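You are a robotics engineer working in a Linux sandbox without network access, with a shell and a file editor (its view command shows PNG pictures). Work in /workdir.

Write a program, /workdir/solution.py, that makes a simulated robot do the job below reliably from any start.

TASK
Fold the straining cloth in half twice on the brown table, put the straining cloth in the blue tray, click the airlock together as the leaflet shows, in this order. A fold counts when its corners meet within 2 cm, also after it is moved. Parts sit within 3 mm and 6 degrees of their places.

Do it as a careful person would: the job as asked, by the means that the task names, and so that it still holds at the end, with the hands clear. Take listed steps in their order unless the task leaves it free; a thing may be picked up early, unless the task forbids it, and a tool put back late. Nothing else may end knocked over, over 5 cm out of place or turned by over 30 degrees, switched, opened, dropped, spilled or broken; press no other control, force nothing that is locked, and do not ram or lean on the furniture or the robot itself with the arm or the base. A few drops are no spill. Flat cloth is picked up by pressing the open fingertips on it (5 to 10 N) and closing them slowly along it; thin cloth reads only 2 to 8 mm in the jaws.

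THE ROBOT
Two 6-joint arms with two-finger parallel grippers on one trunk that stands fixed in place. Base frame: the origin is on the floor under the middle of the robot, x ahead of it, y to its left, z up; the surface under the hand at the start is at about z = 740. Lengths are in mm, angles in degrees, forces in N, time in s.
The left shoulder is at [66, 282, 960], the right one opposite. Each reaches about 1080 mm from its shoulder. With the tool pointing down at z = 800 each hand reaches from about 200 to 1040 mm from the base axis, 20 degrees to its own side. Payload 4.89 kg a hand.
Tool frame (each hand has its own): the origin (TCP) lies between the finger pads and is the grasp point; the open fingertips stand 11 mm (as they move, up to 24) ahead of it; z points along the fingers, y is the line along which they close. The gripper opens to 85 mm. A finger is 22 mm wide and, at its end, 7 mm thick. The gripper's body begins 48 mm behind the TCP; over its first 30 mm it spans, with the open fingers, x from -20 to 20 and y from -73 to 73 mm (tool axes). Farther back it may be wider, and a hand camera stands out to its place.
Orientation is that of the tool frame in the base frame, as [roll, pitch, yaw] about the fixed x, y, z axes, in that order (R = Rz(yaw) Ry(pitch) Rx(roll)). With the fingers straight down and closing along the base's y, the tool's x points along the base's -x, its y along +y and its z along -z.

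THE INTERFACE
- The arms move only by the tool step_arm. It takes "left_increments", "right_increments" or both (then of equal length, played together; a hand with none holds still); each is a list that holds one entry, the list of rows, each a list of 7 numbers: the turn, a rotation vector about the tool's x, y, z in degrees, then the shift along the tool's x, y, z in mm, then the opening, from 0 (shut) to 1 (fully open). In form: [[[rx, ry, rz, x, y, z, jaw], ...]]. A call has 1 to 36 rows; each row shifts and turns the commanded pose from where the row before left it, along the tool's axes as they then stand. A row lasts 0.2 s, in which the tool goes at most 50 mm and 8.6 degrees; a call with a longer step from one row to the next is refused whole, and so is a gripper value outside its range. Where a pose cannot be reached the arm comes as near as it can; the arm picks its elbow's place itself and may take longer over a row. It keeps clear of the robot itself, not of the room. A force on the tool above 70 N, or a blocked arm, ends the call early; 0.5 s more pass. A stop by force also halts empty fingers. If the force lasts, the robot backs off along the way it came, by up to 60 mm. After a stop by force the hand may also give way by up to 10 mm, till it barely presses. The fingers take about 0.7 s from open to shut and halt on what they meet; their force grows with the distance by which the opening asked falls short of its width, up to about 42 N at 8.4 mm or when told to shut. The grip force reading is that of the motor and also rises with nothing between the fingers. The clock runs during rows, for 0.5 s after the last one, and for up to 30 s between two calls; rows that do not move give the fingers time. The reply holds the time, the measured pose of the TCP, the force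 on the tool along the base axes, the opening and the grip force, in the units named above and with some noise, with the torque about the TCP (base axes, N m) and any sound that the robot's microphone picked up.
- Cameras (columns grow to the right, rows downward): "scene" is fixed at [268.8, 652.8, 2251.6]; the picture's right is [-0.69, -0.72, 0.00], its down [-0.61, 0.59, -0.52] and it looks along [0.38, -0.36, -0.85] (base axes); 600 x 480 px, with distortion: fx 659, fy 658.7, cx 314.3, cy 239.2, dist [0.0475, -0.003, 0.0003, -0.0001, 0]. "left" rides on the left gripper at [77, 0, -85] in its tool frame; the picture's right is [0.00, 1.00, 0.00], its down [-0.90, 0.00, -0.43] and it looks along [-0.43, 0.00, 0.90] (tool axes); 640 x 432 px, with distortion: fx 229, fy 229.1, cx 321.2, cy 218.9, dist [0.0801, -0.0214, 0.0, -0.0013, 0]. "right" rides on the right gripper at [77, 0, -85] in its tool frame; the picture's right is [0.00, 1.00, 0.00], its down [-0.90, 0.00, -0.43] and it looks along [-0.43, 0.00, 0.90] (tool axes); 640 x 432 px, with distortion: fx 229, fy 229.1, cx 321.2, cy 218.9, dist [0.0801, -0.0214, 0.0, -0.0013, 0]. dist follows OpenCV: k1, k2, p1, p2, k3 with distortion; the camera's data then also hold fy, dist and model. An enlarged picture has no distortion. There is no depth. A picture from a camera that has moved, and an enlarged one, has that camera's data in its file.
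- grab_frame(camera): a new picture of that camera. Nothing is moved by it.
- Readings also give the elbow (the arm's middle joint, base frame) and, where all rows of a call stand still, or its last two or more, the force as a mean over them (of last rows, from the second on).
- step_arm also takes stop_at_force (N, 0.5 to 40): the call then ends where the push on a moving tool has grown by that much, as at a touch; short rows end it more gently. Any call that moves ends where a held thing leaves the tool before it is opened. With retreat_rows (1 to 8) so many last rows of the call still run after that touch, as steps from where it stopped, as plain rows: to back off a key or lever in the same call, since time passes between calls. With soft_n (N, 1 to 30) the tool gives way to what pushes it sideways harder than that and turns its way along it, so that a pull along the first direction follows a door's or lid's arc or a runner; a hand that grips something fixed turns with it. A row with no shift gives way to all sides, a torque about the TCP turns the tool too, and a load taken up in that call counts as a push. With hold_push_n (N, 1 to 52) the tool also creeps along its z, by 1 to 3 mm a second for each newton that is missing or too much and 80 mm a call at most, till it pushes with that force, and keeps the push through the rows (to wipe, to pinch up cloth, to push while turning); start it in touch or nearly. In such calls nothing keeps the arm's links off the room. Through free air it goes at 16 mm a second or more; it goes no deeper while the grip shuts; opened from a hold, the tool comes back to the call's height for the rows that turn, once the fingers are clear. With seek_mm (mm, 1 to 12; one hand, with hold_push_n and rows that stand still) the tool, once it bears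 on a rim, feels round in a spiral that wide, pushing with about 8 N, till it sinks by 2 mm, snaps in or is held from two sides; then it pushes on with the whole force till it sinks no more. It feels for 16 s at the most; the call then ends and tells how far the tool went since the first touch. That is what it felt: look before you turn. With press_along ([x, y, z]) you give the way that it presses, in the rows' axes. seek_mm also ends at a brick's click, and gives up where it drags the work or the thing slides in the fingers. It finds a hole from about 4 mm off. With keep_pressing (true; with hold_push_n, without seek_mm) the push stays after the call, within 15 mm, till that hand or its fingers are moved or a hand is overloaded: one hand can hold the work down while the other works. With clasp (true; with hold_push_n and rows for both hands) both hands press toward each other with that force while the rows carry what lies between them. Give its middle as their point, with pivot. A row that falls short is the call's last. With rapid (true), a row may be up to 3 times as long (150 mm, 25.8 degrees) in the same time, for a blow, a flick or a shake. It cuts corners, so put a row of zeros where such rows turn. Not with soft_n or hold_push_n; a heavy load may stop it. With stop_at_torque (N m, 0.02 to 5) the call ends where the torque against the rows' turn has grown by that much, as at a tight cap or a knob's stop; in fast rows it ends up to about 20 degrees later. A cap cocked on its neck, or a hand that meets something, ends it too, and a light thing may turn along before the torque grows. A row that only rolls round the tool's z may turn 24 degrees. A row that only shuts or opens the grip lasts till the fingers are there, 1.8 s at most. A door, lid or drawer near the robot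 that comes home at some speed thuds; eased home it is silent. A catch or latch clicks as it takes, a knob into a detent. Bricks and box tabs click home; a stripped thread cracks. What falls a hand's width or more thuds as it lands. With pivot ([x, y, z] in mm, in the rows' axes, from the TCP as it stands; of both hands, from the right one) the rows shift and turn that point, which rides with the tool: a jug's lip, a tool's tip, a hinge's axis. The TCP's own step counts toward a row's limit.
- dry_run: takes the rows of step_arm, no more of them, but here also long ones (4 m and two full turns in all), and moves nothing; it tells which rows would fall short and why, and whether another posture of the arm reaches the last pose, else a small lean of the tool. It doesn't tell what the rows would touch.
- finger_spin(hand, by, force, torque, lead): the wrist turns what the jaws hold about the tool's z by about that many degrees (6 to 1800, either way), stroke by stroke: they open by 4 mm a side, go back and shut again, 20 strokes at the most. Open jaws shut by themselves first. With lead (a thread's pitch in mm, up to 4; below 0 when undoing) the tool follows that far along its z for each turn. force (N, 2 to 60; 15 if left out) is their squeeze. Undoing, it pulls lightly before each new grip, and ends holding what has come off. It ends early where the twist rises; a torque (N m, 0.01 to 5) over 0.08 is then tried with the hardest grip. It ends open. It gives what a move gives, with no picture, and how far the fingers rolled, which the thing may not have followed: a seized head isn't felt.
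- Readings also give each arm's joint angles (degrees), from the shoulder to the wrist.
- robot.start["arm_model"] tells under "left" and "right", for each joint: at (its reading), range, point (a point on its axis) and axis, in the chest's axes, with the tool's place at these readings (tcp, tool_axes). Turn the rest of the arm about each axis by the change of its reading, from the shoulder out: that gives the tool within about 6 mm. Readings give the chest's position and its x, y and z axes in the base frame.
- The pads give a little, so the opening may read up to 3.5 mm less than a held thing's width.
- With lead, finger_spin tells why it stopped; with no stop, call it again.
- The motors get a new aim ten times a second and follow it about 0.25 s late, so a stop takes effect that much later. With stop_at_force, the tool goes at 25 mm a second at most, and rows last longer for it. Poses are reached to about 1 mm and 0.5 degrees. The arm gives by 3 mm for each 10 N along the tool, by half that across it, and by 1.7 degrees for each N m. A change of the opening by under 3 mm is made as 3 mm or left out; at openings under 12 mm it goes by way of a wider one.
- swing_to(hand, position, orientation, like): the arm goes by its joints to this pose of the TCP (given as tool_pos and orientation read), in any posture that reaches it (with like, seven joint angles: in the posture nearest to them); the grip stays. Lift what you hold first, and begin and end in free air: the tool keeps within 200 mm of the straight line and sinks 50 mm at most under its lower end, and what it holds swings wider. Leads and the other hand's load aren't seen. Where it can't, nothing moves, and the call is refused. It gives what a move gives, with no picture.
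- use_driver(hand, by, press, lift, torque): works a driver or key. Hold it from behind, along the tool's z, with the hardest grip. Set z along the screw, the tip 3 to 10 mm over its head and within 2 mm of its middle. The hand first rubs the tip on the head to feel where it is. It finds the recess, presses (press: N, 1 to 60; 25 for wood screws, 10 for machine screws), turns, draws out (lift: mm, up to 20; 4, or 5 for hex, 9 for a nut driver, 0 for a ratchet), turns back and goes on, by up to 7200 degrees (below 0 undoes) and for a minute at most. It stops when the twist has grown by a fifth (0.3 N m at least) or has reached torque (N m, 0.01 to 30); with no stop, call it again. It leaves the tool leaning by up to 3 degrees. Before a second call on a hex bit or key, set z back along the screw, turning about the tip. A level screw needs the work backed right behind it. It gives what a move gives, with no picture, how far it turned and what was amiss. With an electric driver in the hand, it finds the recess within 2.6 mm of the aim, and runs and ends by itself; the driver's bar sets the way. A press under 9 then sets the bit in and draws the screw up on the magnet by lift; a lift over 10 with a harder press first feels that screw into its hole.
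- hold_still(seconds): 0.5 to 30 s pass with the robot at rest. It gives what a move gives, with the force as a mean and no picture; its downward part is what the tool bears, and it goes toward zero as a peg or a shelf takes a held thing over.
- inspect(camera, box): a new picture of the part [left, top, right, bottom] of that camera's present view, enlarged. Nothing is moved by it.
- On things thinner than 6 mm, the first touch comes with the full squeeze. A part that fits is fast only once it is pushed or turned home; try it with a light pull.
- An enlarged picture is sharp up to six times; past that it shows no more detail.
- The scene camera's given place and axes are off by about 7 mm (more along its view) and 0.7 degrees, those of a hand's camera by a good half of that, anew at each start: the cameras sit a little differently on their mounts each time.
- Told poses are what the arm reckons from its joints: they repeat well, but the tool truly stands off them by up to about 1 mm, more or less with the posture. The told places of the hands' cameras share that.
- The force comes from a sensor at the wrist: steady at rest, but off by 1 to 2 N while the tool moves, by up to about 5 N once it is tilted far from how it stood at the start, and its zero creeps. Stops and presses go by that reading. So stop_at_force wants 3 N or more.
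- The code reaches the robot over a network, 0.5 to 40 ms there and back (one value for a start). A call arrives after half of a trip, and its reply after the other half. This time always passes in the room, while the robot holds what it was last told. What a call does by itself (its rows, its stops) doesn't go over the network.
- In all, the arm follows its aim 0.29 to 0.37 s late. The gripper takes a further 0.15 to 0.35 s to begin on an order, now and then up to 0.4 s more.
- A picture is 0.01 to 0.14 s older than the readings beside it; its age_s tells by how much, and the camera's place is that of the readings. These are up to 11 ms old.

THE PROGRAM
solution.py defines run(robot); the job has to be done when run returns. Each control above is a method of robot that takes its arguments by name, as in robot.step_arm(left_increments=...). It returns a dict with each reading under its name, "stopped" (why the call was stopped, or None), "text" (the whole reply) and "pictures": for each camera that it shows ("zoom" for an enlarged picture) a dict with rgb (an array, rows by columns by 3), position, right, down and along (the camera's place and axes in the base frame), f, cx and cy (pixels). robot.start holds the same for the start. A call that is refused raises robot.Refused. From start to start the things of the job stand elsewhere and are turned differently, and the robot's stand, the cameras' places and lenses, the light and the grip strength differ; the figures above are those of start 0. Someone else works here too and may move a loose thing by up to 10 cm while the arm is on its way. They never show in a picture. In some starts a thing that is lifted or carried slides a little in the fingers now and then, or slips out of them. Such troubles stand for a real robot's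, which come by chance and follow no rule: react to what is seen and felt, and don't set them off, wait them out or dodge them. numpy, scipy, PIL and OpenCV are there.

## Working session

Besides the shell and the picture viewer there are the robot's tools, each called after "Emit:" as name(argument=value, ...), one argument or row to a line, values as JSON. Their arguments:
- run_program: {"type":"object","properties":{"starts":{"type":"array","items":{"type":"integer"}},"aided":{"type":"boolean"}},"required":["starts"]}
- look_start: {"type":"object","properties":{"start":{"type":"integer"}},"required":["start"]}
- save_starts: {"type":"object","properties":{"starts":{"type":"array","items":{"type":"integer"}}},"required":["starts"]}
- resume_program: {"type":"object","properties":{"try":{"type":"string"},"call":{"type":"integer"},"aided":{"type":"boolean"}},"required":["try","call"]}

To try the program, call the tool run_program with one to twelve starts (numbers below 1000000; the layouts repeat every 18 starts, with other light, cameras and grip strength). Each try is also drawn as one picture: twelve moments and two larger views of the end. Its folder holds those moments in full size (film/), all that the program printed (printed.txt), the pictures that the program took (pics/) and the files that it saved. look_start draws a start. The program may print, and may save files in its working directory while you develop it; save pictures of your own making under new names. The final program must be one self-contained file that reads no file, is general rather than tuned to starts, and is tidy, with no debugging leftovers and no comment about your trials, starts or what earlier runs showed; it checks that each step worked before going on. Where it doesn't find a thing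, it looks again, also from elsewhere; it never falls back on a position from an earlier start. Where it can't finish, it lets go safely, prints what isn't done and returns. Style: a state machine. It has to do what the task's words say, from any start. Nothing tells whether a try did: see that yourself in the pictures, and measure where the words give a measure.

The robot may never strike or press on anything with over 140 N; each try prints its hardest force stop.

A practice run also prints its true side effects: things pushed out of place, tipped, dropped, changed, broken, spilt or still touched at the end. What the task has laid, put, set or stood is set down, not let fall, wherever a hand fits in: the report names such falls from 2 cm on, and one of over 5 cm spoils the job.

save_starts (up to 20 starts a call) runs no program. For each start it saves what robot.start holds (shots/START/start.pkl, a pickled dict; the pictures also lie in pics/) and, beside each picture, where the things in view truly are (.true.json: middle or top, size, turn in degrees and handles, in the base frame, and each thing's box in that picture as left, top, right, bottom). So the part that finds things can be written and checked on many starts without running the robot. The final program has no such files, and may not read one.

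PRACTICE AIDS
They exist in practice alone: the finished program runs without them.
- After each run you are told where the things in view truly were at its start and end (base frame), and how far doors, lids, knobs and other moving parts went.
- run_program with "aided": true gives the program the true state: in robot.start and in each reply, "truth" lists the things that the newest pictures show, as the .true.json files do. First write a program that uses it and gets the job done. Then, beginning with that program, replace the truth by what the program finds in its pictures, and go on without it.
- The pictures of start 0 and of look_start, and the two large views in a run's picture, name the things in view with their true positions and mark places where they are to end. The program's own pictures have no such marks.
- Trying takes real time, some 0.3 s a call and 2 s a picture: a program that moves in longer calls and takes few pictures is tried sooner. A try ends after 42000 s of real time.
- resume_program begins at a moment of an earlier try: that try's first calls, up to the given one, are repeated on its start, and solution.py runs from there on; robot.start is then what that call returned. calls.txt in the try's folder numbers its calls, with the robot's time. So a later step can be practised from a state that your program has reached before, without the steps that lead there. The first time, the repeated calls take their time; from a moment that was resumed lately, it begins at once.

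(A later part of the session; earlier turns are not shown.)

```bash
cd /workdir; cat dev/lib4.py; wc -l dev/lib3.py dev/lib0.py; cat dev/e6.py
```

```text
SZ, EDGE = 334, 603
def K(g): return np.array(g.things['straining cloth']['own_corners'], float)
def gaps(g, tag):
    k = K(g); D = np.linalg.norm(k[:, None] - k[None], axis=2)
    out = np.round(np.sort(D[np.triu_indices(4, 1)])).astype(int).tolist(); log(tag, 'GAPS', out, 'top', g.things['straining cloth']['top_z']); print(tag, out[:2] if tag[:2] in ('f1', 'ro') else out[-1], end=' '); return out
def begin(robot):
    g = Rig(robot); g.t0 = time.time(); g.things = {t['name']: t for t in robot.start.get('truth', [])}; g.cam = {}
    for k in ('scene',) + HANDS:
        rep = robot.grab_frame(camera=k); p = rep['pictures'][k]; g.things.update({t['name']: t for t in rep.get('truth', [])})
        g.cam[k] = (p, {} if k == 'scene' else {a: g.rot(k).T @ (p[a] - (g.pos(k) if a == 'position' else 0)) for a in ('position', 'right', 'down', 'along')})
    g.jaw = {h: min(1, g.last[h + '_width'] / 85) if g.last[h + '_width'] > 10 else 0.0 for h in HANDS}
    return g
def shot(g, h, name, box=(140, 40, 500, 300)):
    rep = g.r.inspect(camera=h, box=list(box)); g.save(name, rep['pictures']['zoom'], rep); g.things.update({t['name']: t for t in rep.get('truth', [])})
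    log('   ', name, K(g).astype(int).tolist())
def long_rows(g, h, ways):
    p, R = g.pos(h), g.rot(h); out = []
    for p1, R1 in ways:
        out.append([float(v) for v in (*np.degrees(Rot.from_matrix(R.T @ R1).as_rotvec()), *(R.T @ (np.asarray(p1) - p)), 0.5)]); p, R = np.asarray(p1, float), R1
    return [out]
def slide(g, P, yaw, poses, tag, w=56, push=4, layers=1):
    """press at P[h] and carry the points rigidly through poses (centre, turn)"""
    z = 740 + layers - (24 - tipz(w)); c0 = np.mean(list(P.values()), 0)
    tips(g, **{h: [([*((tip(g, h)[:2] + p) / 2), 950], tool(yaw[h] / 2), w)] + [([*p, q], tool(yaw[h]), w) for q in (900, z + 25, z + 8, z + 1)] for h, p in P.items()})
    g.take(g.r.step_arm(**{h + '_increments': [[[0, 0, 0, 0.1 * (-1) ** k, 0, 0, w / 85] for k in range(4)]] for h in P}, hold_push_n=push)); show(g, tag + ' pressed')
    Z = {h: tip(g, h)[2] for h in P}
    tips(g, step=14, turn=6, hold_push_n=push, **{h: [([*(c + rz(a)[:2, :2] @ (p - c0)), Z[h]], tool(yaw[h] + a), None) for c, a in poses] for h, p in P.items()}); show(g, tag + ' slid')
    tips(g, step=25, **{h: [(tip(g, h) + q, g.rot(h), None) for q in ([0, 0, 20], [-30, 0, 110])] for h in P})
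def pitched(g, h, lean, splay=0): return rz(-SIDE[h] * splay * np.sin(np.radians(max(lean, 0)))) @ tool(g.yaw[h], lean, 0)
def face(g, Y, tag, splay=0, w=64, z=741.5):
    P = lambda h, lean: pitched(g, h, lean, splay)
    tips(g, **{h: [([570, y + SIDE[h] * 25 * (len(Y) - 1), 890], P(h, 0), w), ([535, y + SIDE[h] * 12 * (len(Y) - 1), 830], P(h, 35), w), ([545, y, z], P(h, 58), w), ([585, y, z], P(h, 62), w), ([EDGE - 3 - 11 * np.sin(np.radians(splay)), y, z], P(h, 62), w)] for h, y in Y.items()})
    for h in Y: shot(g, h, f'{tag}a{h[0]}')
    g.take(g.r.step_arm(**{h + '_increments': [[[0, 0, 0, 0, 0, 0, x / 85] for x in (0,)]] for h in Y}))
    for h in Y: g.jaw[h] = 0.0
    show(g, tag + ' closed')
    for h in Y: shot(g, h, f'{tag}c{h[0]}')
def reachy(g, h, p, lean, splay):
    while stretch(h, tcp(p, pitched(g, h, lean, splay)), pitched(g, h, lean, splay)) > 804 and lean < 50: lean += 2
    return p, pitched(g, h, lean, splay), None
def carry(g, Y, pts, splay=0, **kw): return tips(g, **{h: [reachy(g, h, [x, y, 740 + z], lean, splay) for x, z, lean in pts] for h, y in Y.items()}, **kw)
def guarded(fn):
    def run(robot):
        try: fn(robot)
        except Exception:
            import traceback; log(traceback.format_exc()); print('CRASH', traceback.format_exc()[-(1500 if type(robot).__name__ == 'Mock' else 150):])
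    return run
  180 dev/lib3.py
  122 dev/lib0.py
  302 total
SZ = 334
def K(g): return np.array(g.things['straining cloth']['own_corners'], float)
def gaps(g, tag):
    k = K(g); D = np.linalg.norm(k[:, None] - k[None], axis=2)
    out = np.round(np.sort(D[np.triu_indices(4, 1)])).astype(int).tolist(); log(tag, 'GAPS', out, 'top', g.things['straining cloth']['top_z']); print(tag, out[:2] if tag[:2] == 'f1' else out[-1], end=' '); return out
def nip(g, spec, tag, via=True, floor=740):
    """spec: hand -> (xy, R, w)"""
    ways = {}
    for h, (xy, R, w) in spec.items():
        z = floor + 1 - (24 - tipz(w)) + 11 * np.sqrt(1 - R[2, 2] ** 2); yaw = g.yaw[h]
        ways[h] = ([((tip(g, h) + [*xy, 960]) / 2, yaw / 2, w)] if via else []) + [([*xy, 900], R, w), ([*xy, 790], R, w), ([*xy, z + 22], R, w), ([*xy, z + 8], R, w), ([*xy, z + 1.5], R, w)]
    tips(g, **ways)
    for h, (xy, R, w) in spec.items():
        ws = [w] * 2 + list(np.linspace(w, 12, int((w - 12) // 5) + 1)[1:]) + [0] * 4
        kw = {h + '_increments': [[[0, 0, 0, 0, 0, 0, float(x) / 85] for x in ws]], 'hold_push_n': g.push}; g.jaw[h] = 0.0
        try: g.take(g.r.step_arm(**kw, **({'press_along': [float(v) for v in R.T @ [0, 0, -1]]} if R[2, 2] > -0.995 else {})))
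        except g.r.Refused as e: log('refused', e); g.take(g.r.step_arm(**kw))
    show(g, tag + ' pinched')
    tips(g, step=15, **{h: [(tip(g, h) + [0, 0, 28], s[1], None)] for h, s in spec.items()})
    for h in spec:
        log(f"PINCH {tag} {h} open={spec[h][2]} w={g.last[h+'_width']} g={g.last[h+'_gripper_force']}")
        rep = g.r.inspect(camera=h, box=[200, 90, 440, 280]); g.save(f'{tag}{h[0]}', rep['pictures']['zoom'], rep); g.things.update({t['name']: t for t in rep['truth']})
    log('   corners', K(g).astype(int).tolist())
    return all(g.last[h + '_width'] > 1.3 for h in spec)
def unnip(g, hands, out, w, shift, tag):
    rows = {}
    for h in hands:
        R = g.rot(h); ws = np.r_[0, np.arange(12, w + 13, 4), w + 12, w + 12]; d = np.diff(np.r_[0, ws])
        rows[h + '_increments'] = [[[0, 0, 0, *(float(v) for v in R.T @ np.array([*out, 0]) * (shift * dk / 2 + 0.12 * (-1) ** k)), float(x) / 85] for k, (x, dk) in enumerate(zip(ws, d))]]; g.jaw[h] = ws[-1] / 85
    g.take(g.r.step_arm(**rows, hold_push_n=g.open_push)); show(g, tag + ' opened')
    for h in hands: g.zoom(h, [160, 60, 480, 280], f'{tag}o{h[0]}')
    tips(g, step=20, **{h: [(tip(g, h) + [0, 0, 40], g.rot(h), None)] for h in hands})
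    tips(g, **{h: [(tip(g, h) * [1, 1, 0] + [0, SIDE[h] * 20, 900], g.rot(h), None)] for h in hands})
def hang(g, tag, height, taut=False):
    yc = g.yc; T = {h: tip(g, h) for h in HANDS}; mid = (T['left'] + T['right']) / 2
    r = np.linalg.norm((T['left'] - T['right'])[:2]) / 2; turn = wrap(90 - head(T['left'] - T['right'])); Y0 = dict(g.yaw)
    def at(h, x, y, z, f):
        p = [*(np.array([x, y]) + SIDE[h] * r * u(90 - (1 - f) * turn)), 740 + z]
        return p, (tool(Y0[h] + f * turn, g.lean[h] * (1 - f)) if g.lean[h] else Y0[h] + f * turn), None
    pts = [(mid[0], mid[1] * .7 + yc * .3, height * 0.45, 0)]
    if abs(turn) > 25: pts += [(mid[0] + (545 - mid[0]) * f / 2, mid[1] * .7 + yc * .3 + (yc - mid[1]) * .7 * f, height * (0.7 + 0.3 * f), f) for f in (0.25, 0.5, 0.75, 1)]
    tips(g, **{h: [at(h, *p) for p in pts + [(545, yc, height + 10, 1)]] for h in HANDS})
    for h in HANDS: g.yaw[h] = Y0[h] + turn; g.lean[h] = 0
    if taut:
        tips(g, step=4, stop_at_force=3, **{h: [([545, yc + SIDE[h] * min(r + 80, 180), 750 + height], g.rot(h), None)] for h in HANDS})
        r = np.linalg.norm(tip(g, 'left') - tip(g, 'right')) / 2 - 5
    show(g, f'{tag} hangs span={2*r:.0f} turn={turn:.0f}'); side(g, tag + 'hang', (560, yc, 740 + height / 2))
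    return r
def both(g, r, pts, **kw): return tips(g, **{h: [([x, g.yc + SIDE[h] * r, 740 + z], g.yaw[h], None) for x, z in pts] for h in HANDS}, **kw)
def drape(g, tag, m, w, inset, held):
    r = hang(g, tag, SZ - m + 45); end = 632 + SZ - m; R = SZ / 2 - m; c = end - R
    both(g, r, [(545, 70), (590, 28), (end - 60, 22), (end, 14)], step=35)
    both(g, r, [(c + R * np.cos(a), max(20, g.arc * R * np.sin(a))) for a in np.radians([35, 60, 90, 115])], step=22)
    for h in HANDS: view(g, h, [[x, g.yc + SIDE[h] * r + y, 740] for x in (590, 760) for y in (-70, 70)], f'{tag}b{h[0]}')
    k = K(g); low = k[[i for i in range(4) if i not in held]]; log('   lower corners', low.astype(int).tolist(), 'upper', k[held].astype(int).tolist())
    if r > 100:
        low = low[np.argsort(-low[:, 1])][:, :2]; e = unit(low[0] - low[1]); n = -perp(e); mid = low.mean(0)
    else: e, n = u(90), u(0); mid = low[:, :2].mean(0) - (r + inset) * e
    mid = mid + n * (m if g.shift else m - w / 2)
    P = {h: mid + SIDE[h] * r * e for h in HANDS}
    tips(g, step=12, **{h: [([*(P[h] + a * n), 740 + z], g.yaw[h], None) for a, z in ((14 - g.over, 48), (-g.over, 22), (0, 7 if r > 100 else 9))] for h in HANDS})
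    for h in HANDS: g.zoom(h, [160, 60, 480, 280], f'{tag}p{h[0]}')
    unnip(g, HANDS, -n, w, g.shift, tag)
def run(robot):
    g = Rig(robot); g.t0 = time.time(); g.things = {t['name']: t for t in robot.start['truth']}
    st = int(os.getcwd().split('start')[-1].split('_')[0]); v = (st // 18) % 12
    g.yc = 15 if st % 18 == 2 else -10; g.push = 7; g.lean = {h: 0 for h in HANDS}
    flap, W, g.shift, g.over, g.open_push, g.arc = [(14, 48, 1, 8, 6, .85), (14, 48, 0, 8, 6, .85), (14, 48, 1, 0, 3, .85), (14, 36, 1, 8, 6, .85), (26, 48, 1, 18, 6, .85), (26, 36, 1, 18, 10, .85),
        (26, 40, 0, 18, 4, .6), (6, 44, 1, 5, 6, .85), (-8, 52, 1, 0, 6, .85), (14, 44, 1, 8, 12, .6), (38, 40, 1, 25, 6, .9), (14, 60, 1, 8, 6, .85)][v]
    log('variant', v, flap, W, g.shift, g.over, g.open_push, g.arc); m = flap + W; inset = 18
    S = top(g, 'd0top'); done = False
    for it in range(1, 5):
        k = K(g)[:, :2]; pair = None
        if it > 1:
            for i in range(4):
                a, b = k[i], k[(i + 1) % 4]; n = perp(unit(b - a)); n = n * np.sign((S.c.mean(0) - a) @ n)
                if np.linalg.norm(a - b) > 318 and n[0] > 0.3 and max(abs(S.inside(a)), abs(S.inside(b))) < 14 and K(g)[[i, (i + 1) % 4], 2].max() < 748 and (it > 2 or v % 2): pair = [i, (i + 1) % 4]; break
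        if pair:
            if a[1] < b[1]: a, b = b, a
            e = unit(b - a); g.yaw = {'left': head(e), 'right': head(-e)}
            if nip(g, {h: (p + n * (flap + W / 2) + SIDE[h] * inset * e, posed(h, [*p, 800], g.yaw[h]), W) for h, p in (('left', a), ('right', b))}, f'f1n{it}'):
                drape(g, f'f1_{it}', m, W, inset, pair); S = top(g, f'f1_{it}top'); done = gaps(g, 'f1')[1] < 36
                if done or it > 2: break
                continue
            let_go(g, HANDS, u(0), 50); flap, W = 14, 48; m = 62
        else:
            E = sorted(S.edges(), key=lambda e: -(e[0] + 45 * (perp(unit(S.c[e[2]] - S.c[e[1]]))[0])))
            a, b = (np.array([773., 53]), S.c[np.argmin(S.c[:, 1])]) if it == 1 else (S.c[E[0][1]], S.c[E[0][2]])
            if (a - b)[1] < 0: a, b = b, a
            n = -perp(unit(a - b)); g.yaw = {h: head(n) + 90 * -SIDE[h] for h in HANDS}; w = 36 if it == 1 else 48
            spec = {h: S.spot(p, n, w) for h, p in (('left', a), ('right', b))}
            if nip(g, {h: (p, posed(h, [*p, 800], g.yaw[h]), w) for h, p in spec.items()}, f'd{it}'):
                r = hang(g, f'd{it}', 340, True); both(g, r, [(545, 70), (590, 28), (828, 22), (893, 14), (918, 6)], step=35); let_go(g, HANDS, u(0), wipe=22)
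            else: let_go(g, HANDS, u(0), 50)
        S = top(g, f'd{it}top')
    if not done: return
    k = K(g)[:, :2]; o = np.argsort(k[:, 1]); a, b = k[o[:2]].mean(0), k[o[2:]].mean(0); n = unit(b - a); e = -perp(n)
    width = np.percentile((S.c[(S.c - a) @ n < 90] - a) @ e, 97); log('strip width', width); width = min(width, 178)
    P = {'left': a + n * (flap + W / 2) + inset * e, 'right': a + n * (flap + W / 2) + (width - inset - 8) * e}
    g.yaw = {'left': head(e), 'right': head(e) + 180}
    tips(g, left=[([620, 200, 960], g.yaw['left'], W), ([600, 60, 930], g.yaw['left'], W)], right=[([760, -230, 980], 90, W), ([*(P['right'] + [20, -60]), 930], g.yaw['right'], W)])
    for lean in (0, 8, 16, 24):
        Rs = {'left': tool(g.yaw['left'], lean), 'right': tool(g.yaw['right'])}
        text = robot.dry_run(**{h + '_increments': long_rows(g, h, [(tcp([*P[h], z], Rs[h]), Rs[h]) for z in (900, 740)]) for h in HANDS})['text']; log('dry', lean, text[:160])
        if 'every row' in text: break
    g.lean['left'] = lean
    if not nip(g, {h: (P[h], Rs[h], W) for h in HANDS}, 'f2n', False): return let_go(g, HANDS, u(0), 50)
    drape(g, 'f2', m, W, inset, list(o[:2])); S = top(g, 'f2top')
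    if gaps(g, 'f2')[-1] > 70: return
    (cx, cy), (s0, s1), ang = cv2.minAreaRect(S.c.astype(np.float32)); c = np.array([cx, cy]); ang = (ang + 45) % 90 - 45; kind = v % 3
    n = u(ang - 90 * (kind == 2)); far = ((S.c - c) @ n)[abs((S.c - c) @ perp(n)) < 20].max(); w = 56; off = far + [8, -12, 8][kind] - w / 2
    g.yaw = {'right': head(n) + 90}; log('transfer', kind, s0, s1, ang)
    nip(g, {'right': (c + off * n, tool(g.yaw['right']), w)}, 't')
    T = g.things.get('blue tray') or g.things['tray']; tc = np.array(T.get('centre', T.get('top'))[:2]); ta = (T['yaw'] + 45) % 90 - 45 - 90 * (kind == 2); n = u(ta); p = tip(g, 'right'); y = ta + 90
    if kind < 2:
        tips(g, step=30, right=[([*(p[:2] - 50 * n), 850], g.yaw['right'], None), ([*(p[:2] - 60 * n), 930], g.yaw['right'], None), ([*(tc - 150 * n), 930], y, None)]); side(g, 'thang', (*(tc - 100 * n), 830), 170)
        tips(g, step=25, right=[([*(tc - 140 * n), 840], y, None), ([*(tc - 90 * n), 795], y, None)])
    else: tips(g, step=20, right=[([*(p[:2] + 20 * n), 790], g.yaw['right'], None), ([*(tc - 110 * n), 795], y, None)]); side(g, 'thang', (*(tc - 100 * n), 800), 170)
    tips(g, step=20, right=[([*(tc + 10 * n), 780], y, None), ([*(tc + 48 * n), 765], y, None), ([*(tc + 44 * n), 755], y, None)])
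    unnip(g, ['right'], n, w - 14, 1, 't'); g.yaw = {'right': y}
    g.go('right', [tc[0] + 20, tc[1], 1000], tool(0)); view(g, 'right', [[tc[0] + a, tc[1] + b, 740] for a in (-150, 150) for b in (-150, 150)], 'ttop'); gaps(g, 'tray'); log(K(g).tolist())
def long_rows(g, h, ways):
    p, R = g.pos(h), g.rot(h); out = []
    for p1, R1 in ways:
        out.append([float(v) for v in (*np.degrees(Rot.from_matrix(R.T @ R1).as_rotvec()), *(R.T @ (np.asarray(p1) - p)), 0.5)]); p, R = np.asarray(p1, float), R1
    return [out]
```

View /workdir/start0/pics/000_scene.png

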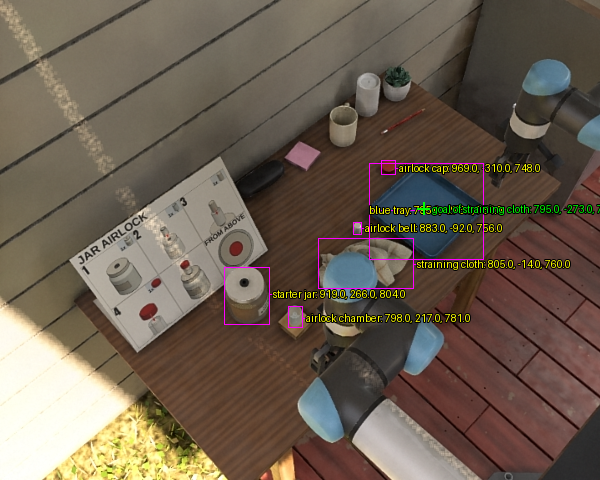

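```bash
cd /workdir; cat dev/lib3.py; cat dev/lib0.py | head -130
```

```text
import os
HANDS = ('left', 'right'); SIDE = {'left': 1, 'right': -1}
LOG = open('log.txt', 'w')
def log(*a): print(*a, file=LOG, flush=True)
def u(a): return np.array([np.cos(np.radians(a)), np.sin(np.radians(a))])
def head(v): return float(np.degrees(np.arctan2(v[1], v[0])))
def wrap(a): return (a + 180) % 360 - 180
def half(a, mid=0): return (a - mid + 90) % 180 - 90 + mid
def tcp(tip, R): return np.asarray(tip, float) - 24 * R[:, 2]
def tip(g, h): return g.pos(h) + 24 * g.rot(h)[:, 2]
def unit(v): return v / np.linalg.norm(v)
def perp(v): return np.array([-v[1], v[0]])
def posed(h, p, yaw, lean=0, toward=None, axis=False):
    t = head(np.asarray(p[:2]) - BASE[h][:2]) if toward is None else toward
    if axis: t = yaw if abs(wrap(yaw - t)) < 90 else yaw + 180
    for l in range(lean, 56, 2):
        R = tool(yaw, l, t)
        if stretch(h, tcp(p, R), R) < 806: break
    return R
def leaned(h, p, yaw, lean, toward):
    for l in np.arange(lean, -30, -1.0):
        R = tool(yaw, l, toward)
        if stretch(h, tcp(p, R), R) < 808: break
    return R
def quiet(g, h, rep):
    if rep['stopped']: log('   stopped:', rep['stopped'][:100])
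Rig.report = quiet
def show(g, tag):
    log(f"{tag} t={g.last['time_s']} rt={time.time()-g.t0:.0f} " + ' '.join(f"{h[0]}: {np.round(tip(g,h)).astype(int).tolist()} F={g.last[h+'_contact_force']} w={g.last[h+'_width']} g={g.last[h+'_gripper_force']}" for h in HANDS))
def tips(g, step=45, **kw):
    """hand=[(tip, yaw or R, width)]"""
    ways = {}
    for h in HANDS:
        if h in kw:
            ways[h] = []
            for p, y, w in kw.pop(h):
                R = y if isinstance(y, np.ndarray) else posed(h, p, y)
                ways[h].append((tcp(p, R), R, None if w is None else w / 85))
    rep = g.path(step=step, **ways, **kw)
    for l in rep['text'].split('\n'):
        if 'out of reach' in l or 'would meet' in l: log('   ', l[:200])
    return rep
def view(g, h, pts, name):
    if not hasattr(g, 'cam'):
        g.cam = {'scene': (g.r.start['pictures']['scene'], {})}
        for k in HANDS:
            p = g.r.start['pictures'][k]; R, t = rpy(g.r.start[k + '_orientation']), np.array(g.r.start[k + '_tool_pos'])
            g.cam[k] = (p, {a: R.T @ (p[a] - (t if a == 'position' else 0)) for a in ('position', 'right', 'down', 'along')})
    p = dict(g.cam[h][0])
    if h != 'scene':
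        R, t = g.rot(h), g.pos(h); p.update({k: R @ v + (t if k == 'position' else 0) for k, v in g.cam[h][1].items()})
    uv = project(p, pts)
    rep = g.r.inspect(camera=h, box=[int(v) for v in [*np.maximum(uv.min(0), 0), *np.minimum(uv.max(0), p['rgb'].shape[1::-1])]])
    if 'truth' in rep: g.last['truth'] = rep['truth']; g.things.update({t['name']: t for t in rep['truth']})
    g.save(name, rep['pictures']['zoom'], rep)
    return rep['pictures']['zoom']
def side(g, name, P=(680, 0, 850), r=230):
    view(g, 'scene', [np.array(P) + r * np.array([a, b, c]) for a in (-.7, .7) for b in (-.8, .8) for c in (-.7, .7)], name)
    log(name, g.things['straining cloth'].get('own_corners'))
X0, X1, Y0, Y1 = 596, 1010, -260, 260
def segment(pic, boxes=()):
    o = cv2.GaussianBlur(ortho(pic, X0, X1, Y0, Y1, 742, 1.0).astype(np.float32), (0, 0), 1) + 4
    rg = np.log(o[..., 0] / o[..., 1]); ok = o.sum(2) > 20; ok[X1 - 606:] = False
    wood = np.percentile(rg[ok], 75)
    m = (ok & (rg < wood - 0.115) & (rg > wood - 0.40)).astype(np.uint8)
    for P in boxes:
        q = pic['position'] + (P - pic['position']) * ((742 - pic['position'][2]) / (P[:, 2] - pic['position'][2]))[:, None]
        cv2.fillConvexPoly(m, cv2.convexHull(np.stack([Y1 - q[:, 1], X1 - q[:, 0]], -1).astype(np.int32)), 0)
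    m = cv2.morphologyEx(m, cv2.MORPH_CLOSE, np.ones((5, 5), np.uint8)); m = cv2.morphologyEx(m, cv2.MORPH_OPEN, cv2.getStructuringElement(cv2.MORPH_ELLIPSE, (5, 5)))
    c = max(cv2.findContours(m, cv2.RETR_EXTERNAL, cv2.CHAIN_APPROX_NONE)[0], key=cv2.contourArea)[:, 0].astype(float)
    return np.stack([X1 - c[:, 1], Y1 - c[:, 0]], -1)
class Shape:
    def __init__(s, c):
        if cv2.contourArea(c.astype(np.float32), True) < 0: c = c[::-1]
        from scipy.ndimage import gaussian_filter1d
        c = gaussian_filter1d(c, 1.5, axis=0, mode='wrap'); c = np.vstack([c, c[:1]])
        d = np.r_[0, np.cumsum(np.linalg.norm(np.diff(c, axis=0), axis=1))]; t = np.arange(0, d[-1], 1.0)
        s.c = c = np.stack([np.interp(t, d, c[:, k]) for k in (0, 1)], -1); s.n = len(c)
        s.area = cv2.contourArea(c.astype(np.float32))
        def turn(k):
            a, b = c - np.roll(c, k, 0), np.roll(c, -k, 0) - c
            return np.degrees(np.arctan2(a[:, 0] * b[:, 1] - a[:, 1] * b[:, 0], (a * b).sum(1)))
        s.turn = turn(28); s.sharp = turn(9); v = s.turn + 0.5 * s.sharp
        s.corners = [i for i in range(s.n) if s.turn[i] > 38 and v[i] >= v[np.arange(i - 22, i + 23) % s.n].max()]
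    def inside(s, p): return cv2.pointPolygonTest(s.c.astype(np.float32), (float(p[0]), float(p[1])), True)
    def arc(s, i, j): return s.c[(i + np.arange((j - i) % s.n + 1)) % s.n]
    def edges(s):
        out = []
        for i in s.corners:
            for j in s.corners:
                d = np.linalg.norm(s.c[j] - s.c[i])
                if not 150 < d < 345: continue
                a = s.arc(i, j); bulge = ((s.c[i] - a) @ perp(unit(s.c[j] - s.c[i]))).max()
                if len(a) > 0.55 * s.n: continue
                q = sum(-0.6 * abs(s.turn[k] - 90) + 0.5 * min(s.sharp[k], 75) for k in (i, j))
                out.append((min(d, 315) - 1.5 * max(0, bulge - 8) + q, i, j, d, bulge))
        return sorted(out, reverse=True)
    def spot(s, corner, close, w, margin=5):
        """the nearest place to the corner where both fingertips stand on the cloth"""
        e = perp(close); best = None
        G = np.array([(a, b) for a in range(-90, 91, 3) for b in range(-90, 91, 3)], float); G = G[np.argsort(np.hypot(*G.T))]
        for d in G:
            p = corner + d
            if s.inside(p) > 8 and all(s.inside(p + k * (w / 2 + 4) * close + m * e) >= margin for k in (-1, 1) for m in (-7, 7)): return p
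        return s.c.mean(0)
def hulls(g):
    out = []
    for n, t in g.things.items():
        if any(k in n for k in ('jar', 'block', 'chamber', 'bell', 'leaflet')) and 'size' in t:
            m = np.array(t['centre'], float); sx, sy, sz = t['size']
            if 'leaflet' in n: continue
            r = max(sx, sy) / 2 * (1.3 if 'block' in n else 1) + 7
            out.append(np.array([[m[0] + r * np.cos(a), m[1] + r * np.sin(a), z] for a in np.arange(0, 6.3, .3) for z in (740, m[2] + sz / 2 + 3)]))
    return out
def top(g, name):
    if type(g.r).__name__ == 'Mock': g.r.pretend(name)
    if max(abs(y) for y in getattr(g, 'yaw', {0: 0}).values()) > 130: tips(g, **{h: [(tip(g, h) + [-30, SIDE[h] * 60, 60], y / 2, None)] for h, y in g.yaw.items()})
    g.path(left=[([640, 330, 1010], tool(-20), 1)], right=[([742, g.yc - 70, 1085], tool(0, 9), 1)])
    pic = view(g, 'right', [[x, y, 740] for x in (X0, X1) for y in (g.yc - 225, g.yc + 225)], name)
    c = g.things['straining cloth']; S = Shape(segment(pic, hulls(g)))
    k = np.array(c['own_corners']); log(name, c['own_corners'], 'open', c['lies_open'], 'top', c['top_z'], 'area', round(S.area / 320 ** 2, 2))
    log('   sides', [round(float(np.linalg.norm(k[i] - k[(i + 1) % 4]))) for i in range(4)], 'diag', [round(float(np.linalg.norm(k[i] - k[i + 2]))) for i in range(2)], 'corners', [(np.round(S.c[i]).astype(int).tolist(), round(S.turn[i])) for i in S.corners])
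    return S
def close_rows(g, w, n):
    ws = [w] * 2 + list(np.linspace(w, 12, n + 1)[1:]) + [0] * 4
    return [[0, 0, 0, g.dither * (-1) ** k * (1 < k < n + 2), 0, 0, float(x) / 85] for k, x in enumerate(ws)]
def pinch(g, spec, tag, need=1.4, floor=740):
    """spec: hand -> (xy, yaw, w); tries again with the hand that came up empty"""
    todo = dict(spec); first = True
    for attempt in range(3):
        Rs = {h: posed(h, [*xy, 800], yaw) for h, (xy, yaw, w) in todo.items()}
        ways = {}
        for h, (xy, yaw, w) in todo.items():
            z = floor + 2 - (24 - tipz(w))
            ways[h] = ([((tip(g, h) + [*xy, 960]) / 2, yaw / 2, w), ([*xy, 900], yaw, w)] if first else []) + [([*xy, 790], Rs[h], w), ([*xy, z + 22], Rs[h], w), ([*xy, z + 8], Rs[h], w), ([*xy, z + 2], Rs[h], w)]
        if not first:
            for h, (xy, yaw, w) in todo.items(): g.still(h, 1, w / 85)
        tips(g, **ways); first = False
        n = int(max((w - 12) // g.cstep for _, _, w in todo.values()))
        t0 = g.last['time_s']
        g.take(g.r.step_arm(**{h + '_increments': [close_rows(g, w, n)] for h, (_, _, w) in todo.items()}, hold_push_n=g.push))
        for h in todo: g.jaw[h] = 0.0
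        show(g, f"{tag} pinched in {g.last['time_s']-t0:.1f}")
        tips(g, step=15, **{h: [(tip(g, h) + [0, 0, 28], Rs[h], None)] for h in todo})
        for h in todo:
            log(f"PINCH {tag} try{attempt} {h} open={todo[h][2]} w={g.last[h+'_width']} g={g.last[h+'_gripper_force']}")
            g.zoom(h, [200, 110, 440, 300], f'{tag}{h[0]}{attempt}')
        todo = {h: (xy, yaw, min(84, w + 12)) for h, (xy, yaw, w) in todo.items() if g.last[h + '_width'] < need}
        if not todo: return True
    return False
def let_go(g, hands, way, w=22, wipe=0, lean=0):
    g.take(g.r.step_arm(**{h + '_increments': [[[0, 0, 0, 0, 0, 0, w / 85]]] for h in hands}))
    for h in hands: g.jaw[h] = w / 85
    d = np.array([*way, 0]) * wipe
    tips(g, step=20, **{h: [(p, leaned(h, p, g.yaw[h], lean, head(-way)), None) for p in (tip(g, h) + d + [0, 0, 1], tip(g, h) + d + [0, 0, 45])] for h in hands})
    tips(g, **{h: [(tip(g, h) * [1, 1, 0] + [-20, 0, 890], g.yaw[h], None)] for h in hands})
def over_edge(g, tag, hang, end, taut, lean=0, wipe=0, hands=HANDS):
    """lift what the hands hold, let it hang before the table and draw it back on over the edge"""
    yc = g.yc; T = {h: tip(g, h) for h in hands}; mid = np.mean(list(T.values()), 0)
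    if len(hands) == 2:
        r = np.linalg.norm((T['left'] - T['right'])[:2]) / 2; turn = wrap(90 - head(T['left'] - T['right']))
    else: r, turn = 0, wrap(half(g.yaw[hands[0]] + g.turn1) - g.yaw[hands[0]]) if g.turn1 else 0
    Y0 = dict(g.yaw)
    def at(h, x, y, z, f, r): return [*(np.array([x, y]) + SIDE[h] * r * u(90 - (1 - f) * turn)), 740 + z], Y0[h] + f * turn, None
    def via(pts, r, **kw): return tips(g, **{h: [at(h, x, y, z, f, r) for x, y, z, f in pts] for h in hands}, **kw)
    pts = [(mid[0], mid[1], hang * 0.45, 0)]
    if abs(turn) > 25: pts += [(mid[0] + (545 - mid[0]) * f / 2, mid[1] + (yc - mid[1]) * f, hang * (0.7 + 0.3 * f), f) for f in (0.25, 0.5, 0.75, 1)]
    via(pts + [(545, yc, hang + 10, 1)], max(r - 2, 0))
    for h in hands: g.yaw[h] = Y0[h] + turn
    if taut:
        tips(g, step=4, stop_at_force=3, **{h: [([545, yc + SIDE[h] * min(r + 80, 180), 750 + hang], g.rot(h), None)] for h in HANDS})
        r = np.linalg.norm(tip(g, 'left') - tip(g, 'right')) / 2 - 5
    show(g, f'{tag} hangs span={2*r:.0f} turn={turn:.0f}'); side(g, tag + 'hang', (560, yc, 740 + hang / 2))
    ways = {}
    for h in hands:
        ways[h] = [at(h, x, yc, z, 1, max(r - 1, 0)) for x, z in ((545, 70), (590, 28), (end - 90, 22))]
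        for x, z, l in ((end - 25, 14, lean * .7), (end, 6 + lean / 8, lean)):
            p, y, _ = at(h, x, yc, z, 1, max(r - 1, 0)); ways[h].append((p, leaned(h, p, y, l, 180), None))
    tips(g, step=g.drag, **ways); show(g, tag + ' laid')
    let_go(g, hands, u(0), wipe=wipe, lean=lean)
import numpy as np, cv2, time, pickle, json
from scipy.spatial.transform import Rotation as Rot, Slerp

def rpy(o): return Rot.from_euler('xyz', o, degrees=True).as_matrix()
DOWN = rpy([180, 0, 180])
def rz(a): return Rot.from_euler('z', a, degrees=True).as_matrix()
def ry(a): return Rot.from_euler('y', a, degrees=True).as_matrix()
def rx(a): return Rot.from_euler('x', a, degrees=True).as_matrix()

class Rig:
    def __init__(s, robot):
        s.r = robot; s.last = robot.start; s.n = 0
        s.jaw = {h: min(1, robot.start[h + '_width'] / 85) for h in ('left', 'right')}
        for h in s.jaw:
            if robot.start[h + '_width'] < 10: s.jaw[h] = 0.0
    def pos(s, h): return np.array(s.last[h + '_tool_pos'], float)
    def rot(s, h): return rpy(s.last[h + '_orientation'])
    def take(s, rep):
        s.last = {**s.last, **rep}; return rep
    def rows(s, h, ways, counts):
        p, R, j = s.pos(h), s.rot(h), s.jaw[h]; out = []
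        for (p1, R1, j1), n in zip(ways, counts):
            p1 = p if p1 is None else np.array(p1, float); R1 = R if R1 is None else R1
            j = j if j1 is None else j1
            rv = Rot.from_matrix(R.T @ R1).as_rotvec() / n; dp = (p1 - p) / n
            for k in range(n):
                out.append([*np.degrees(rv), *(R.T @ dp), j]); R = R @ Rot.from_rotvec(rv).as_matrix()
            p = p1
        s.jaw[h] = j
        return [[float(v) for v in r] for r in out]
    def path(s, step=45, turn=8, show=False, **kw):
        plans = {h: kw.pop(h) for h in ('left', 'right') if h in kw}
        counts = None
        for h, ways in plans.items():
            p, R = s.pos(h), s.rot(h); c = []
            for p1, R1, j in ways:
                p1 = p if p1 is None else np.array(p1, float); R1 = R if R1 is None else R1
                c.append(max(1, int(np.ceil(np.linalg.norm(p1 - p) / step)), int(np.ceil(np.degrees(Rot.from_matrix(R.T @ R1).magnitude()) / turn))))
                p, R = p1, R1
            counts = c if counts is None else np.maximum(counts, c)
        rows = {h: s.rows(h, w, counts) for h, w in plans.items()}
        N = int(sum(counts)); t0 = time.time()
        for a in range(0, N, 36):
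            rep = s.take(s.r.step_arm(**{h + '_increments': [r[a:a + 36]] for h, r in rows.items()}, **kw))
            if rep['stopped']: break
        for h in plans: s.report(h, rep)
        if show: print(rep['text'])
        return rep
    def report(s, h, rep):
        print(f"t={s.last['time_s']} {h} p={s.last[h+'_tool_pos']} o={s.last[h+'_orientation']} F={s.last[h+'_contact_force']} w={s.last[h+'_width']} g={s.last[h+'_gripper_force']} stop={rep['stopped']}")
    def go(s, h, p=None, R=None, jaw=None, **kw): return s.path(**{h: [(p, R, jaw)]}, **kw)
    def still(s, h, n, jaw=None, **kw):
        if jaw is not None: s.jaw[h] = jaw
        rep = s.take(s.r.step_arm(**{h + '_increments': [[[0, 0, 0, 0, 0, 0, s.jaw[h]]] * n]}, **kw)); s.report(h, rep); return rep
    def save(s, name, pic, rep=None):
        cv2.imwrite(name + '.png', np.asarray(pic['rgb'])[..., ::-1])
        d = {k: (np.asarray(v).tolist() if k != 'model' else v) for k, v in pic.items() if k != 'rgb'}
        if rep is not None and 'truth' in rep: d['truth'] = rep['truth']
        d['state'] = {k: v for k, v in s.last.items() if k.startswith(('left_', 'right_'))}
        json.dump(d, open(name + '.json', 'w'))
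    def grab(s, cam, name=None):
        rep = s.r.grab_frame(camera=cam); pic = rep['pictures'][cam]
        if 'truth' in rep: s.last['truth'] = rep['truth']
        if name: s.save(name, pic, rep)
        return pic
    def zoom(s, cam, box, name=None):
        rep = s.r.inspect(camera=cam, box=[int(round(b)) for b in box]); pic = rep['pictures']['zoom']
        if name: s.save(name, pic, rep)
        return pic
    def cloth(s):
        for t in s.last.get('truth', []):
            if t['name'] == 'straining cloth': return t

def project(pic, P):
    d = np.atleast_2d(np.asarray(P, float)) - pic['position']
    z = d @ pic['along']; x = d @ pic['right'] / z; y = d @ pic['down'] / z
    if pic.get('dist') is not None:
        k1, k2, p1, p2, k3 = pic['dist']; r2 = x * x + y * y; g = 1 + k1 * r2 + k2 * r2 ** 2 + k3 * r2 ** 3
        x, y = x * g + 2 * p1 * x * y + p2 * (r2 + 2 * x * x), y * g + p1 * (r2 + 2 * y * y) + 2 * p2 * x * y
    return np.stack([pic['f'] * x + pic['cx'], pic.get('fy', pic['f']) * y + pic['cy']], -1)

def box_at(pic, P, half):
    u = project(pic, P)[0]; z = (np.asarray(P) - pic['position']) @ pic['along']; r = half * pic['f'] / z
    H, W = pic['rgb'].shape[:2]
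    return [max(0, u[0] - r), max(0, u[1] - r), min(W, u[0] + r), min(H, u[1] + r)]

BASE = {'left': np.array([60, 420, 960.]), 'right': np.array([60, -420, 960.])}
def stretch(h, p, R):
    w = np.asarray(p, float) - 242 * R[:, 2] - BASE[h]; side = 1 if h == 'left' else -1
    a = np.arctan2(w[1], w[0]) + side * np.arcsin(133 / np.hypot(*w[:2]))
    out = np.array([np.cos(a), np.sin(a), 0]); n = np.array([-out[1], out[0], 0])
    a5 = np.cross(R[:, 2], n); a5 /= np.linalg.norm(a5)
    q = w - 100 * a5
    return float(np.hypot(q @ out, q[2]))

def tool(yaw, lean=0.0, toward=None):
    """fingers down, camera looking toward yaw; leaned so the fingers point toward the heading `toward`"""
    t = yaw if toward is None else toward
    return rz(t) @ ry(-lean) @ rz(-t) @ rz(yaw) @ DOWN

def tipz(w): return 24 - 13 * (w / 85) ** 2.6

def pinch(g, h, xy, R, w=40, push=7, z0=790, step=4):
    zt = R[:, 2]
    P = np.array([xy[0], xy[1], 740.])
    g.go(h, P - zt * (z0 - 740 + 22), R, w / 85)
    g.go(h, P - zt * 30, R, step=20)
    g.go(h, P - zt * 15, R, step=2.5, stop_at_force=4)
    rows = [[0, 0, 0, 0, 0, 0, w / 85]] * 2 + [[0, 0, 0, 0, 0, 0, x / 85] for x in np.arange(w - step, 11, -step)] + [[0, 0, 0, 0, 0, 0, 0]] * 4
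    rep = g.take(g.r.step_arm(**{h + '_increments': [rows]}, hold_push_n=push)); g.jaw[h] = 0.0
    g.report(h, rep)
    return rep

def sc(g, name, P=(780, 0, 850), half=330):
    g.zoom('scene', box_at(g.scene, P, half), name)
    print(name, g.cloth())

def ortho(pic, x0, x1, y0, y1, z=740, res=1.0):
    """picture of the plane z; rows run toward -x, columns toward -y (as the robot would see it)"""
    X, Y = np.meshgrid(np.arange(x1, x0, -res), np.arange(y1, y0, -res), indexing='ij')
    uv = project(pic, np.stack([X.ravel(), Y.ravel(), np.full(X.size, z)], -1)).astype(np.float32).reshape(*X.shape, 2)
    return cv2.remap(np.asarray(pic['rgb']), uv[..., 0], uv[..., 1], cv2.INTER_LINEAR)
```

```bash
cd /workdir; ls runs | tr '\n' ' '; echo; grep -l "chamber done" runs/*/log.txt | head; f=$(grep -l "chamber done" runs/*/log.txt | head -1); grep -v "^start\|dry\|side by\|right end\|diagonal" $f | cut -c1-260 | sed -e 's/jar=.*tilt=[a-zA-Z0-9.]*; chamber/ chamber/' | head -70
```

```text
002_start0 003_start2 004_start2 004_start20 005_start114 005_start128 005_start146 005_start168 005_start186 005_start2 005_start200 005_start24 005_start42 005_start56 005_start74 005_start96 007_start114 007_start128 007_start146 007_start168 007_start186 007_start2 007_start200 007_start24 007_start42 007_start56 007_start74 007_start96 008_start2 008_start3 008_start4 008_start9 009_start110 009_start128 009_start146 009_start164 009_start182 009_start2 009_start20 009_start200 009_start38 009_start56 009_start74 009_start92 010_start110 011_start38 012_start110 013_start216 013_start217 013_start219 013_start220 013_start221 013_start222 013_start223 013_start224 013_start225 013_start229 013_start230 013_start232 
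runs/008_start2/log.txt
runs/008_start3/log.txt
runs/008_start4/log.txt
runs/008_start9/log.txt
     t=2.6 rt=22 l: [700, 200, 1026] F=[-0.3, 0.2, 0.3] w=85.0 g=0.1 r: [800, -230, 1026] F=[-0.9, 0.1, -0.3] w=85.0 g=0.1
gripped  chamber=[742.0, 295.0, 781.0] z=[747.0, 816.0] tilt=0; cap=[984.0, -310.0, 748.0] z=[740.0, 756.0] tilt=0; block=[742.0, 295.0, 752.0] z=[740.0, 764
     t=16.1 rt=58 l: [742, 296, 782] F=[-0.4, -0.3, 0.9] w=33.5 g=30.2 r: [800, -230, 1026] F=[0.3, 0.2, -0.7] w=85.0 g=0.0
lifted  chamber=[743.0, 295.0, 816.0] z=[781.0, 850.0] tilt=0; cap=[984.0, -310.0, 748.0] z=[740.0, 756.0] tilt=0; block=[742.0, 295.0, 752.0] z=[740.0, 764.
     t=17.8 rt=65 l: [742, 295, 816] F=[-0.2, -0.3, -0.1] w=33.5 g=30.4 r: [800, -230, 1026] F=[0.1, 0.3, -0.7] w=85.0 g=0.1
over  chamber=[935.0, 280.0, 917.0] z=[883.0, 952.0] tilt=0; cap=[984.0, -310.0, 748.0] z=[740.0, 756.0] tilt=0; block=[742.0, 295.0, 752.0] z=[740.0, 764.0]
     t=21.2 rt=80 l: [935, 280, 918] F=[-0.3, 0.1, 0.4] w=33.5 g=30.0 r: [800, -231, 1026] F=[0.4, 0.3, -1.1] w=85.0 g=0.0
   stopped: stopped in row 8 (left hand): the force on the tool changed by as much as was asked; the commanded p
touch  chamber=[935.0, 280.0, 917.0] z=[883.0, 952.0] tilt=0; cap=[984.0, -310.0, 748.0] z=[740.0, 756.0] tilt=0; block=[742.0, 295.0, 752.0] z=[740.0, 764.0
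     t=23.4 rt=89 l: [934, 279, 903] F=[0.0, -0.3, 1.5] w=33.5 g=29.6 r: [800, -230, 1026] F=[0.1, 0.4, -0.9] w=85.0 g=0.1
    TEXT ["left joints allow a turn about the tool's z of: [170.0, -170.0]", "stopped in row 8 (left hand): the force on the tool changed by as much as was asked; the commanded pose now lies on the row's line, as far along as the tool got"]
   stopped: stopped in row 5 (left hand): it sank and bears again, or is held from two sides; the commanded pose
seek  chamber=[935.0, 277.0, 886.0] z=[851.0, 920.0] tilt=0; cap=[984.0, -310.0, 748.0] z=[740.0, 756.0] tilt=0; block=[742.0, 295.0, 752.0] z=[740.0, 764.0]
     t=31.6 rt=129 l: [936, 277, 870] F=[-3.6, -0.4, 4.1] w=32.8 g=24.5 r: [800, -230, 1026] F=[-0.2, -0.6, -0.6] w=85.0 g=0.1
    TEXT ["left joints allow a turn about the tool's z of: [170.0, -170.0]", 'the left tool went since the first touch: [1.3, -2.6, -32.8]', 'heard: snap', 'stopped in row 5 (left hand): it sank and bears again, or is held from two sides; the commanded pose is
    left hand out of reach, approached as far as the arm can: row 1 (row 1: joint 3 at its end (1 is at the shoulder); short by 11.0 mm and 0.0 degrees)
chamber done  chamber=[935.0, 277.0, 886.0] z=[851.0, 920.0] tilt=0; cap=[984.0, -310.0, 748.0] z=[740.0, 756.0] tilt=0; block=[742.0, 295.0, 752.0] z=[740.0
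     t=36.0 rt=145 l: [935, 277, 952] F=[-0.1, 0.1, 0.4] w=60.1 g=0.1 r: [800, -230, 1025] F=[0.0, -0.1, -0.3] w=85.0 g=0.1
lean 1.9999999999999472
bell gripped  chamber=[935.0, 277.0, 886.0] z=[851.0, 920.0] tilt=0; cap=[984.0, -310.0, 748.0] z=[740.0, 756.0] tilt=0; block=[742.0, 295.0, 752.0] z=[740.0
     t=44.1 rt=170 l: [620, 330, 986] F=[0.1, 0.3, 0.6] w=60.1 g=0.0 r: [959, -251, 743] F=[-1.2, 0.1, -0.4] w=20.7 g=26.2
   stopped: stopped in row 4 (right hand): the force on the tool changed by as much as was asked; the commanded 
bell on spot  chamber=[935.0, 277.0, 886.0] z=[851.0, 920.0] tilt=0; cap=[984.0, -310.0, 748.0] z=[740.0, 756.0] tilt=0; block=[742.0, 295.0, 752.0] z=[740.0, 
     t=56.8 rt=220 l: [694, 17, 862] F=[0.0, 0.0, 0.4] w=85.0 g=0.0 r: [621, -300, 976] F=[0.0, 0.6, -0.4] w=39.8 g=0.1
bell over  chamber=[935.0, 277.0, 886.0] z=[851.0, 920.0] tilt=0; cap=[984.0, -310.0, 748.0] z=[740.0, 756.0] tilt=0; block=[742.0, 295.0, 752.0] z=[740.0, 76
     t=64.8 rt=245 l: [928, 277, 971] F=[-0.1, -0.1, 0.8] w=16.4 g=0.1 r: [621, -300, 976] F=[-1.0, 0.2, -0.1] w=39.8 g=0.1
bell touch  chamber=[935.0, 277.0, 886.0] z=[851.0, 920.0] tilt=0; cap=[984.0, -310.0, 748.0] z=[740.0, 756.0] tilt=0; block=[742.0, 295.0, 752.0] z=[740.0, 7
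     t=68.5 rt=256 l: [928, 277, 927] F=[-0.1, -0.2, 0.8] w=16.0 g=0.0 r: [621, -300, 976] F=[-0.7, 0.2, -0.3] w=39.8 g=0.0
    TEXT ["left joints allow a turn about the tool's z of: [170.0, -170.0]"]
bell open  chamber=[935.0, 277.0, 886.0] z=[851.0, 920.0] tilt=0; cap=[984.0, -310.0, 748.0] z=[740.0, 756.0] tilt=0; block=[742.0, 295.0, 752.0] z=[740.0, 76
     t=70.5 rt=261 l: [928, 277, 927] F=[-0.2, -0.2, 0.8] w=36.3 g=0.1 r: [621, -300, 976] F=[-0.8, 0.2, -0.2] w=39.8 g=0.1
    TEXT ["left joints allow a turn about the tool's z of: [170.0, -170.0]"]
bell free  chamber=[935.0, 277.0, 886.0] z=[851.0, 920.0] tilt=0; cap=[984.0, -310.0, 748.0] z=[740.0, 756.0] tilt=0; block=[742.0, 295.0, 752.0] z=[740.0, 76
     t=71.6 rt=266 l: [929, 277, 956] F=[-0.2, 0.0, 0.3] w=36.3 g=0.0 r: [621, -300, 976] F=[-0.9, 0.2, -0.2] w=39.8 g=0.0
   stopped: stopped in row 19 (left hand): the force on the tool changed by as much as was asked; the commanded 
bell poke  chamber=[935.0, 277.0, 886.0] z=[851.0, 920.0] tilt=0; cap=[984.0, -310.0, 748.0] z=[740.0, 756.0] tilt=0; block=[742.0, 295.0, 752.0] z=[740.0, 76
     t=78.6 rt=291 l: [935, 277, 908] F=[-0.2, -0.3, 1.0] w=0.0 g=31.1 r: [621, -300, 976] F=[-1.0, 0.2, -0.6] w=39.8 g=0.0
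    TEXT ["left joints allow a turn about the tool's z of: [170.0, -170.0]", "stopped in row 19 (left hand): the force on the tool changed by as much as was asked; the commanded pose now lies on the row's line, as far along as the tool got"]
bell pushed  chamber=[935.0, 277.0, 886.0] z=[851.0, 920.0] tilt=0; cap=[984.0, -310.0, 748.0] z=[740.0, 756.0] tilt=0; block=[742.0, 295.0, 752.0] z=[740.0, 
     t=80.9 rt=303 l: [935, 277, 907] F=[-2.0, 0.1, 29.6] w=0.0 g=31.0 r: [620, -300, 976] F=[-1.1, 0.1, -0.7] w=39.8 g=0.1
    TEXT ["left joints allow a turn about the tool's z of: [170.0, -170.0]"]
    left hand out of reach, approached as far as the arm can: row 1 (row 1: joint 3 at its end (1 is at the shoulder); short by 22.0 mm and 0.0 degrees)
bell done  chamber=[935.0, 277.0, 886.0] z=[851.0, 920.0] tilt=0; cap=[984.0, -310.0, 748.0] z=[740.0, 756.0] tilt=0; block=[742.0, 295.0, 752.0] z=[740.0, 76
     t=83.1 rt=312 l: [934, 277, 941] F=[0.0, -0.1, 0.3] w=0.0 g=30.9 r: [620, -300, 976] F=[-0.1, 0.3, -0.1] w=39.8 g=0.0
lean 3.99999999999995
cap gripped  chamber=[935.0, 277.0, 886.0] z=[851.0, 920.0] tilt=0; cap=[984.0, -310.0, 748.0] z=[740.0, 756.0] tilt=0; block=[742.0, 295.0, 752.0] z=[740.0, 
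     t=92.0 rt=333 l: [620, 329, 986] F=[0.4, 0.1, 0.3] w=60.5 g=0.1 r: [984, -310, 745] F=[-0.6, -0.4, -0.3] w=39.8 g=26.9
   stopped: stopped in row 4 (right hand): the force on the tool changed by as much as was asked; the commanded 
cap on spot  chamber=[935.0, 277.0, 886.0] z=[851.0, 920.0] tilt=0; cap=[655.0, 40.0, 748.0] z=[740.0, 756.0] tilt=0; block=[742.0, 295.0, 752.0] z=[740.0, 76
     t=105.7 rt=376 l: [694, 19, 846] F=[-0.2, 0.2, 0.8] w=85.0 g=0.0 r: [621, -300, 976] F=[-0.4, 0.5, -0.7] w=58.9 g=0.0
cap over  chamber=[935.0, 277.0, 886.0] z=[851.0, 920.0] tilt=0; cap=[936.0, 279.0, 937.0] z=[929.0, 945.0] tilt=0; block=[742.0, 295.0, 752.0] z=[740.0, 764.
     t=115.0 rt=404 l: [937, 279, 932] F=[0.0, -0.3, 0.5] w=39.8 g=26.3 r: [621, -300, 976] F=[-0.3, 0.6, -0.5] w=58.9 g=0.1
   stopped: stopped in row 5 (left hand): the force on the tool changed by as much as was asked; the commanded p
cap touch  chamber=[935.0, 277.0, 886.0] z=[851.0, 920.0] tilt=0; cap=[935.0, 279.0, 928.0] z=[920.0, 936.0] tilt=0; block=[742.0, 295.0, 752.0] z=[740.0, 764
     t=116.6 rt=410 l: [936, 279, 923] F=[0.0, 0.3, 1.8] w=39.8 g=26.9 r: [621, -300, 976] F=[-0.5, 0.4, -0.4] w=58.9 g=0.1
    TEXT ["left joints allow a turn about the tool's z of: [170.0, -170.0]", "stopped in row 5 (left hand): the force on the tool changed by as much as was asked; the commanded pose now lies on the row's line, as far along as the tool got"]
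   stopped: stopped in row 5 (left hand): it sank and bears again, or is held from two sides; the commanded pose
cap seek  chamber=[936.0, 277.0, 886.0] z=[851.0, 920.0] tilt=0; cap=[936.0, 277.0, 921.0] z=[913.0, 929.0] tilt=0; block=[742.0, 295.0, 752.0] z=[740.0, 764.
     t=123.5 rt=440 l: [936, 277, 874] F=[-3.7, -0.6, 5.2] w=38.6 g=24.1 r: [621, -300, 976] F=[-0.4, -0.3, 0.2] w=58.9 g=0.0
    TEXT ["left joints allow a turn about the tool's z of: [170.0, -170.0]", 'the left tool went since the first touch: [0.0, -1.8, -48.9]', 'heard: snap', 'stopped in row 5 (left hand): it sank and bears again, or is held from two sides; the commanded pose is
cap open  chamber=[936.0, 277.0, 886.0] z=[851.0, 920.0] tilt=0; cap=[936.0, 277.0, 921.0] z=[913.0, 929.0] tilt=0; block=[742.0, 295.0, 752.0] z=[740.0, 764.
     t=125.7 rt=447 l: [936, 277, 874] F=[-0.1, 0.5, 1.0] w=55.8 g=0.2 r: [621, -300, 976] F=[-0.6, -0.4, 0.5] w=58.9 g=0.0
    TEXT ["left joints allow a turn about the tool's z of: [170.0, -170.0]"]
cap free  chamber=[935.0, 277.0, 886.0] z=[851.0, 920.0] tilt=0; cap=[935.0, 277.0, 921.0] z=[913.0, 929.0] tilt=0; block=[742.0, 295.0, 752.0] z=[740.0, 764.
     t=126.9 rt=450 l: [937, 277, 903] F=[-0.2, 0.2, 0.4] w=55.8 g=0.1 r: [621, -300, 976] F=[-0.6, -0.6, 0.4] w=58.9 g=0.1
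   stopped: stopped in row 3 (left hand): the force on the tool changed by as much as was asked; the commanded p
cap poke  chamber=[935.0, 277.0, 886.0] z=[851.0, 920.0] tilt=0; cap=[935.0, 277.0, 921.0] z=[913.0, 929.0] tilt=0; block=[742.0, 295.0, 752.0] z=[740.0, 764.
     t=131.0 rt=463 l: [936, 277, 903] F=[2.3, -0.8, 1.2] w=38.2 g=41.2 r: [621, -300, 976] F=[-0.7, -0.5, 0.3] w=58.9 g=0.0
    TEXT ["left joints allow a turn about the tool's z of: [170.0, -170.0]", "stopped in row 3 (left hand): the force on the tool changed by as much as was asked; the commanded pose now lies on the row's line, as far along as the tool got"]
cap pushed  chamber=[935.0, 277.0, 886.0] z=[851.0, 920.0] tilt=0; cap=[935.0, 277.0, 921.0] z=[913.0, 929.0] tilt=0; block=[742.0, 295.0, 752.0] z=[740.0, 76
```

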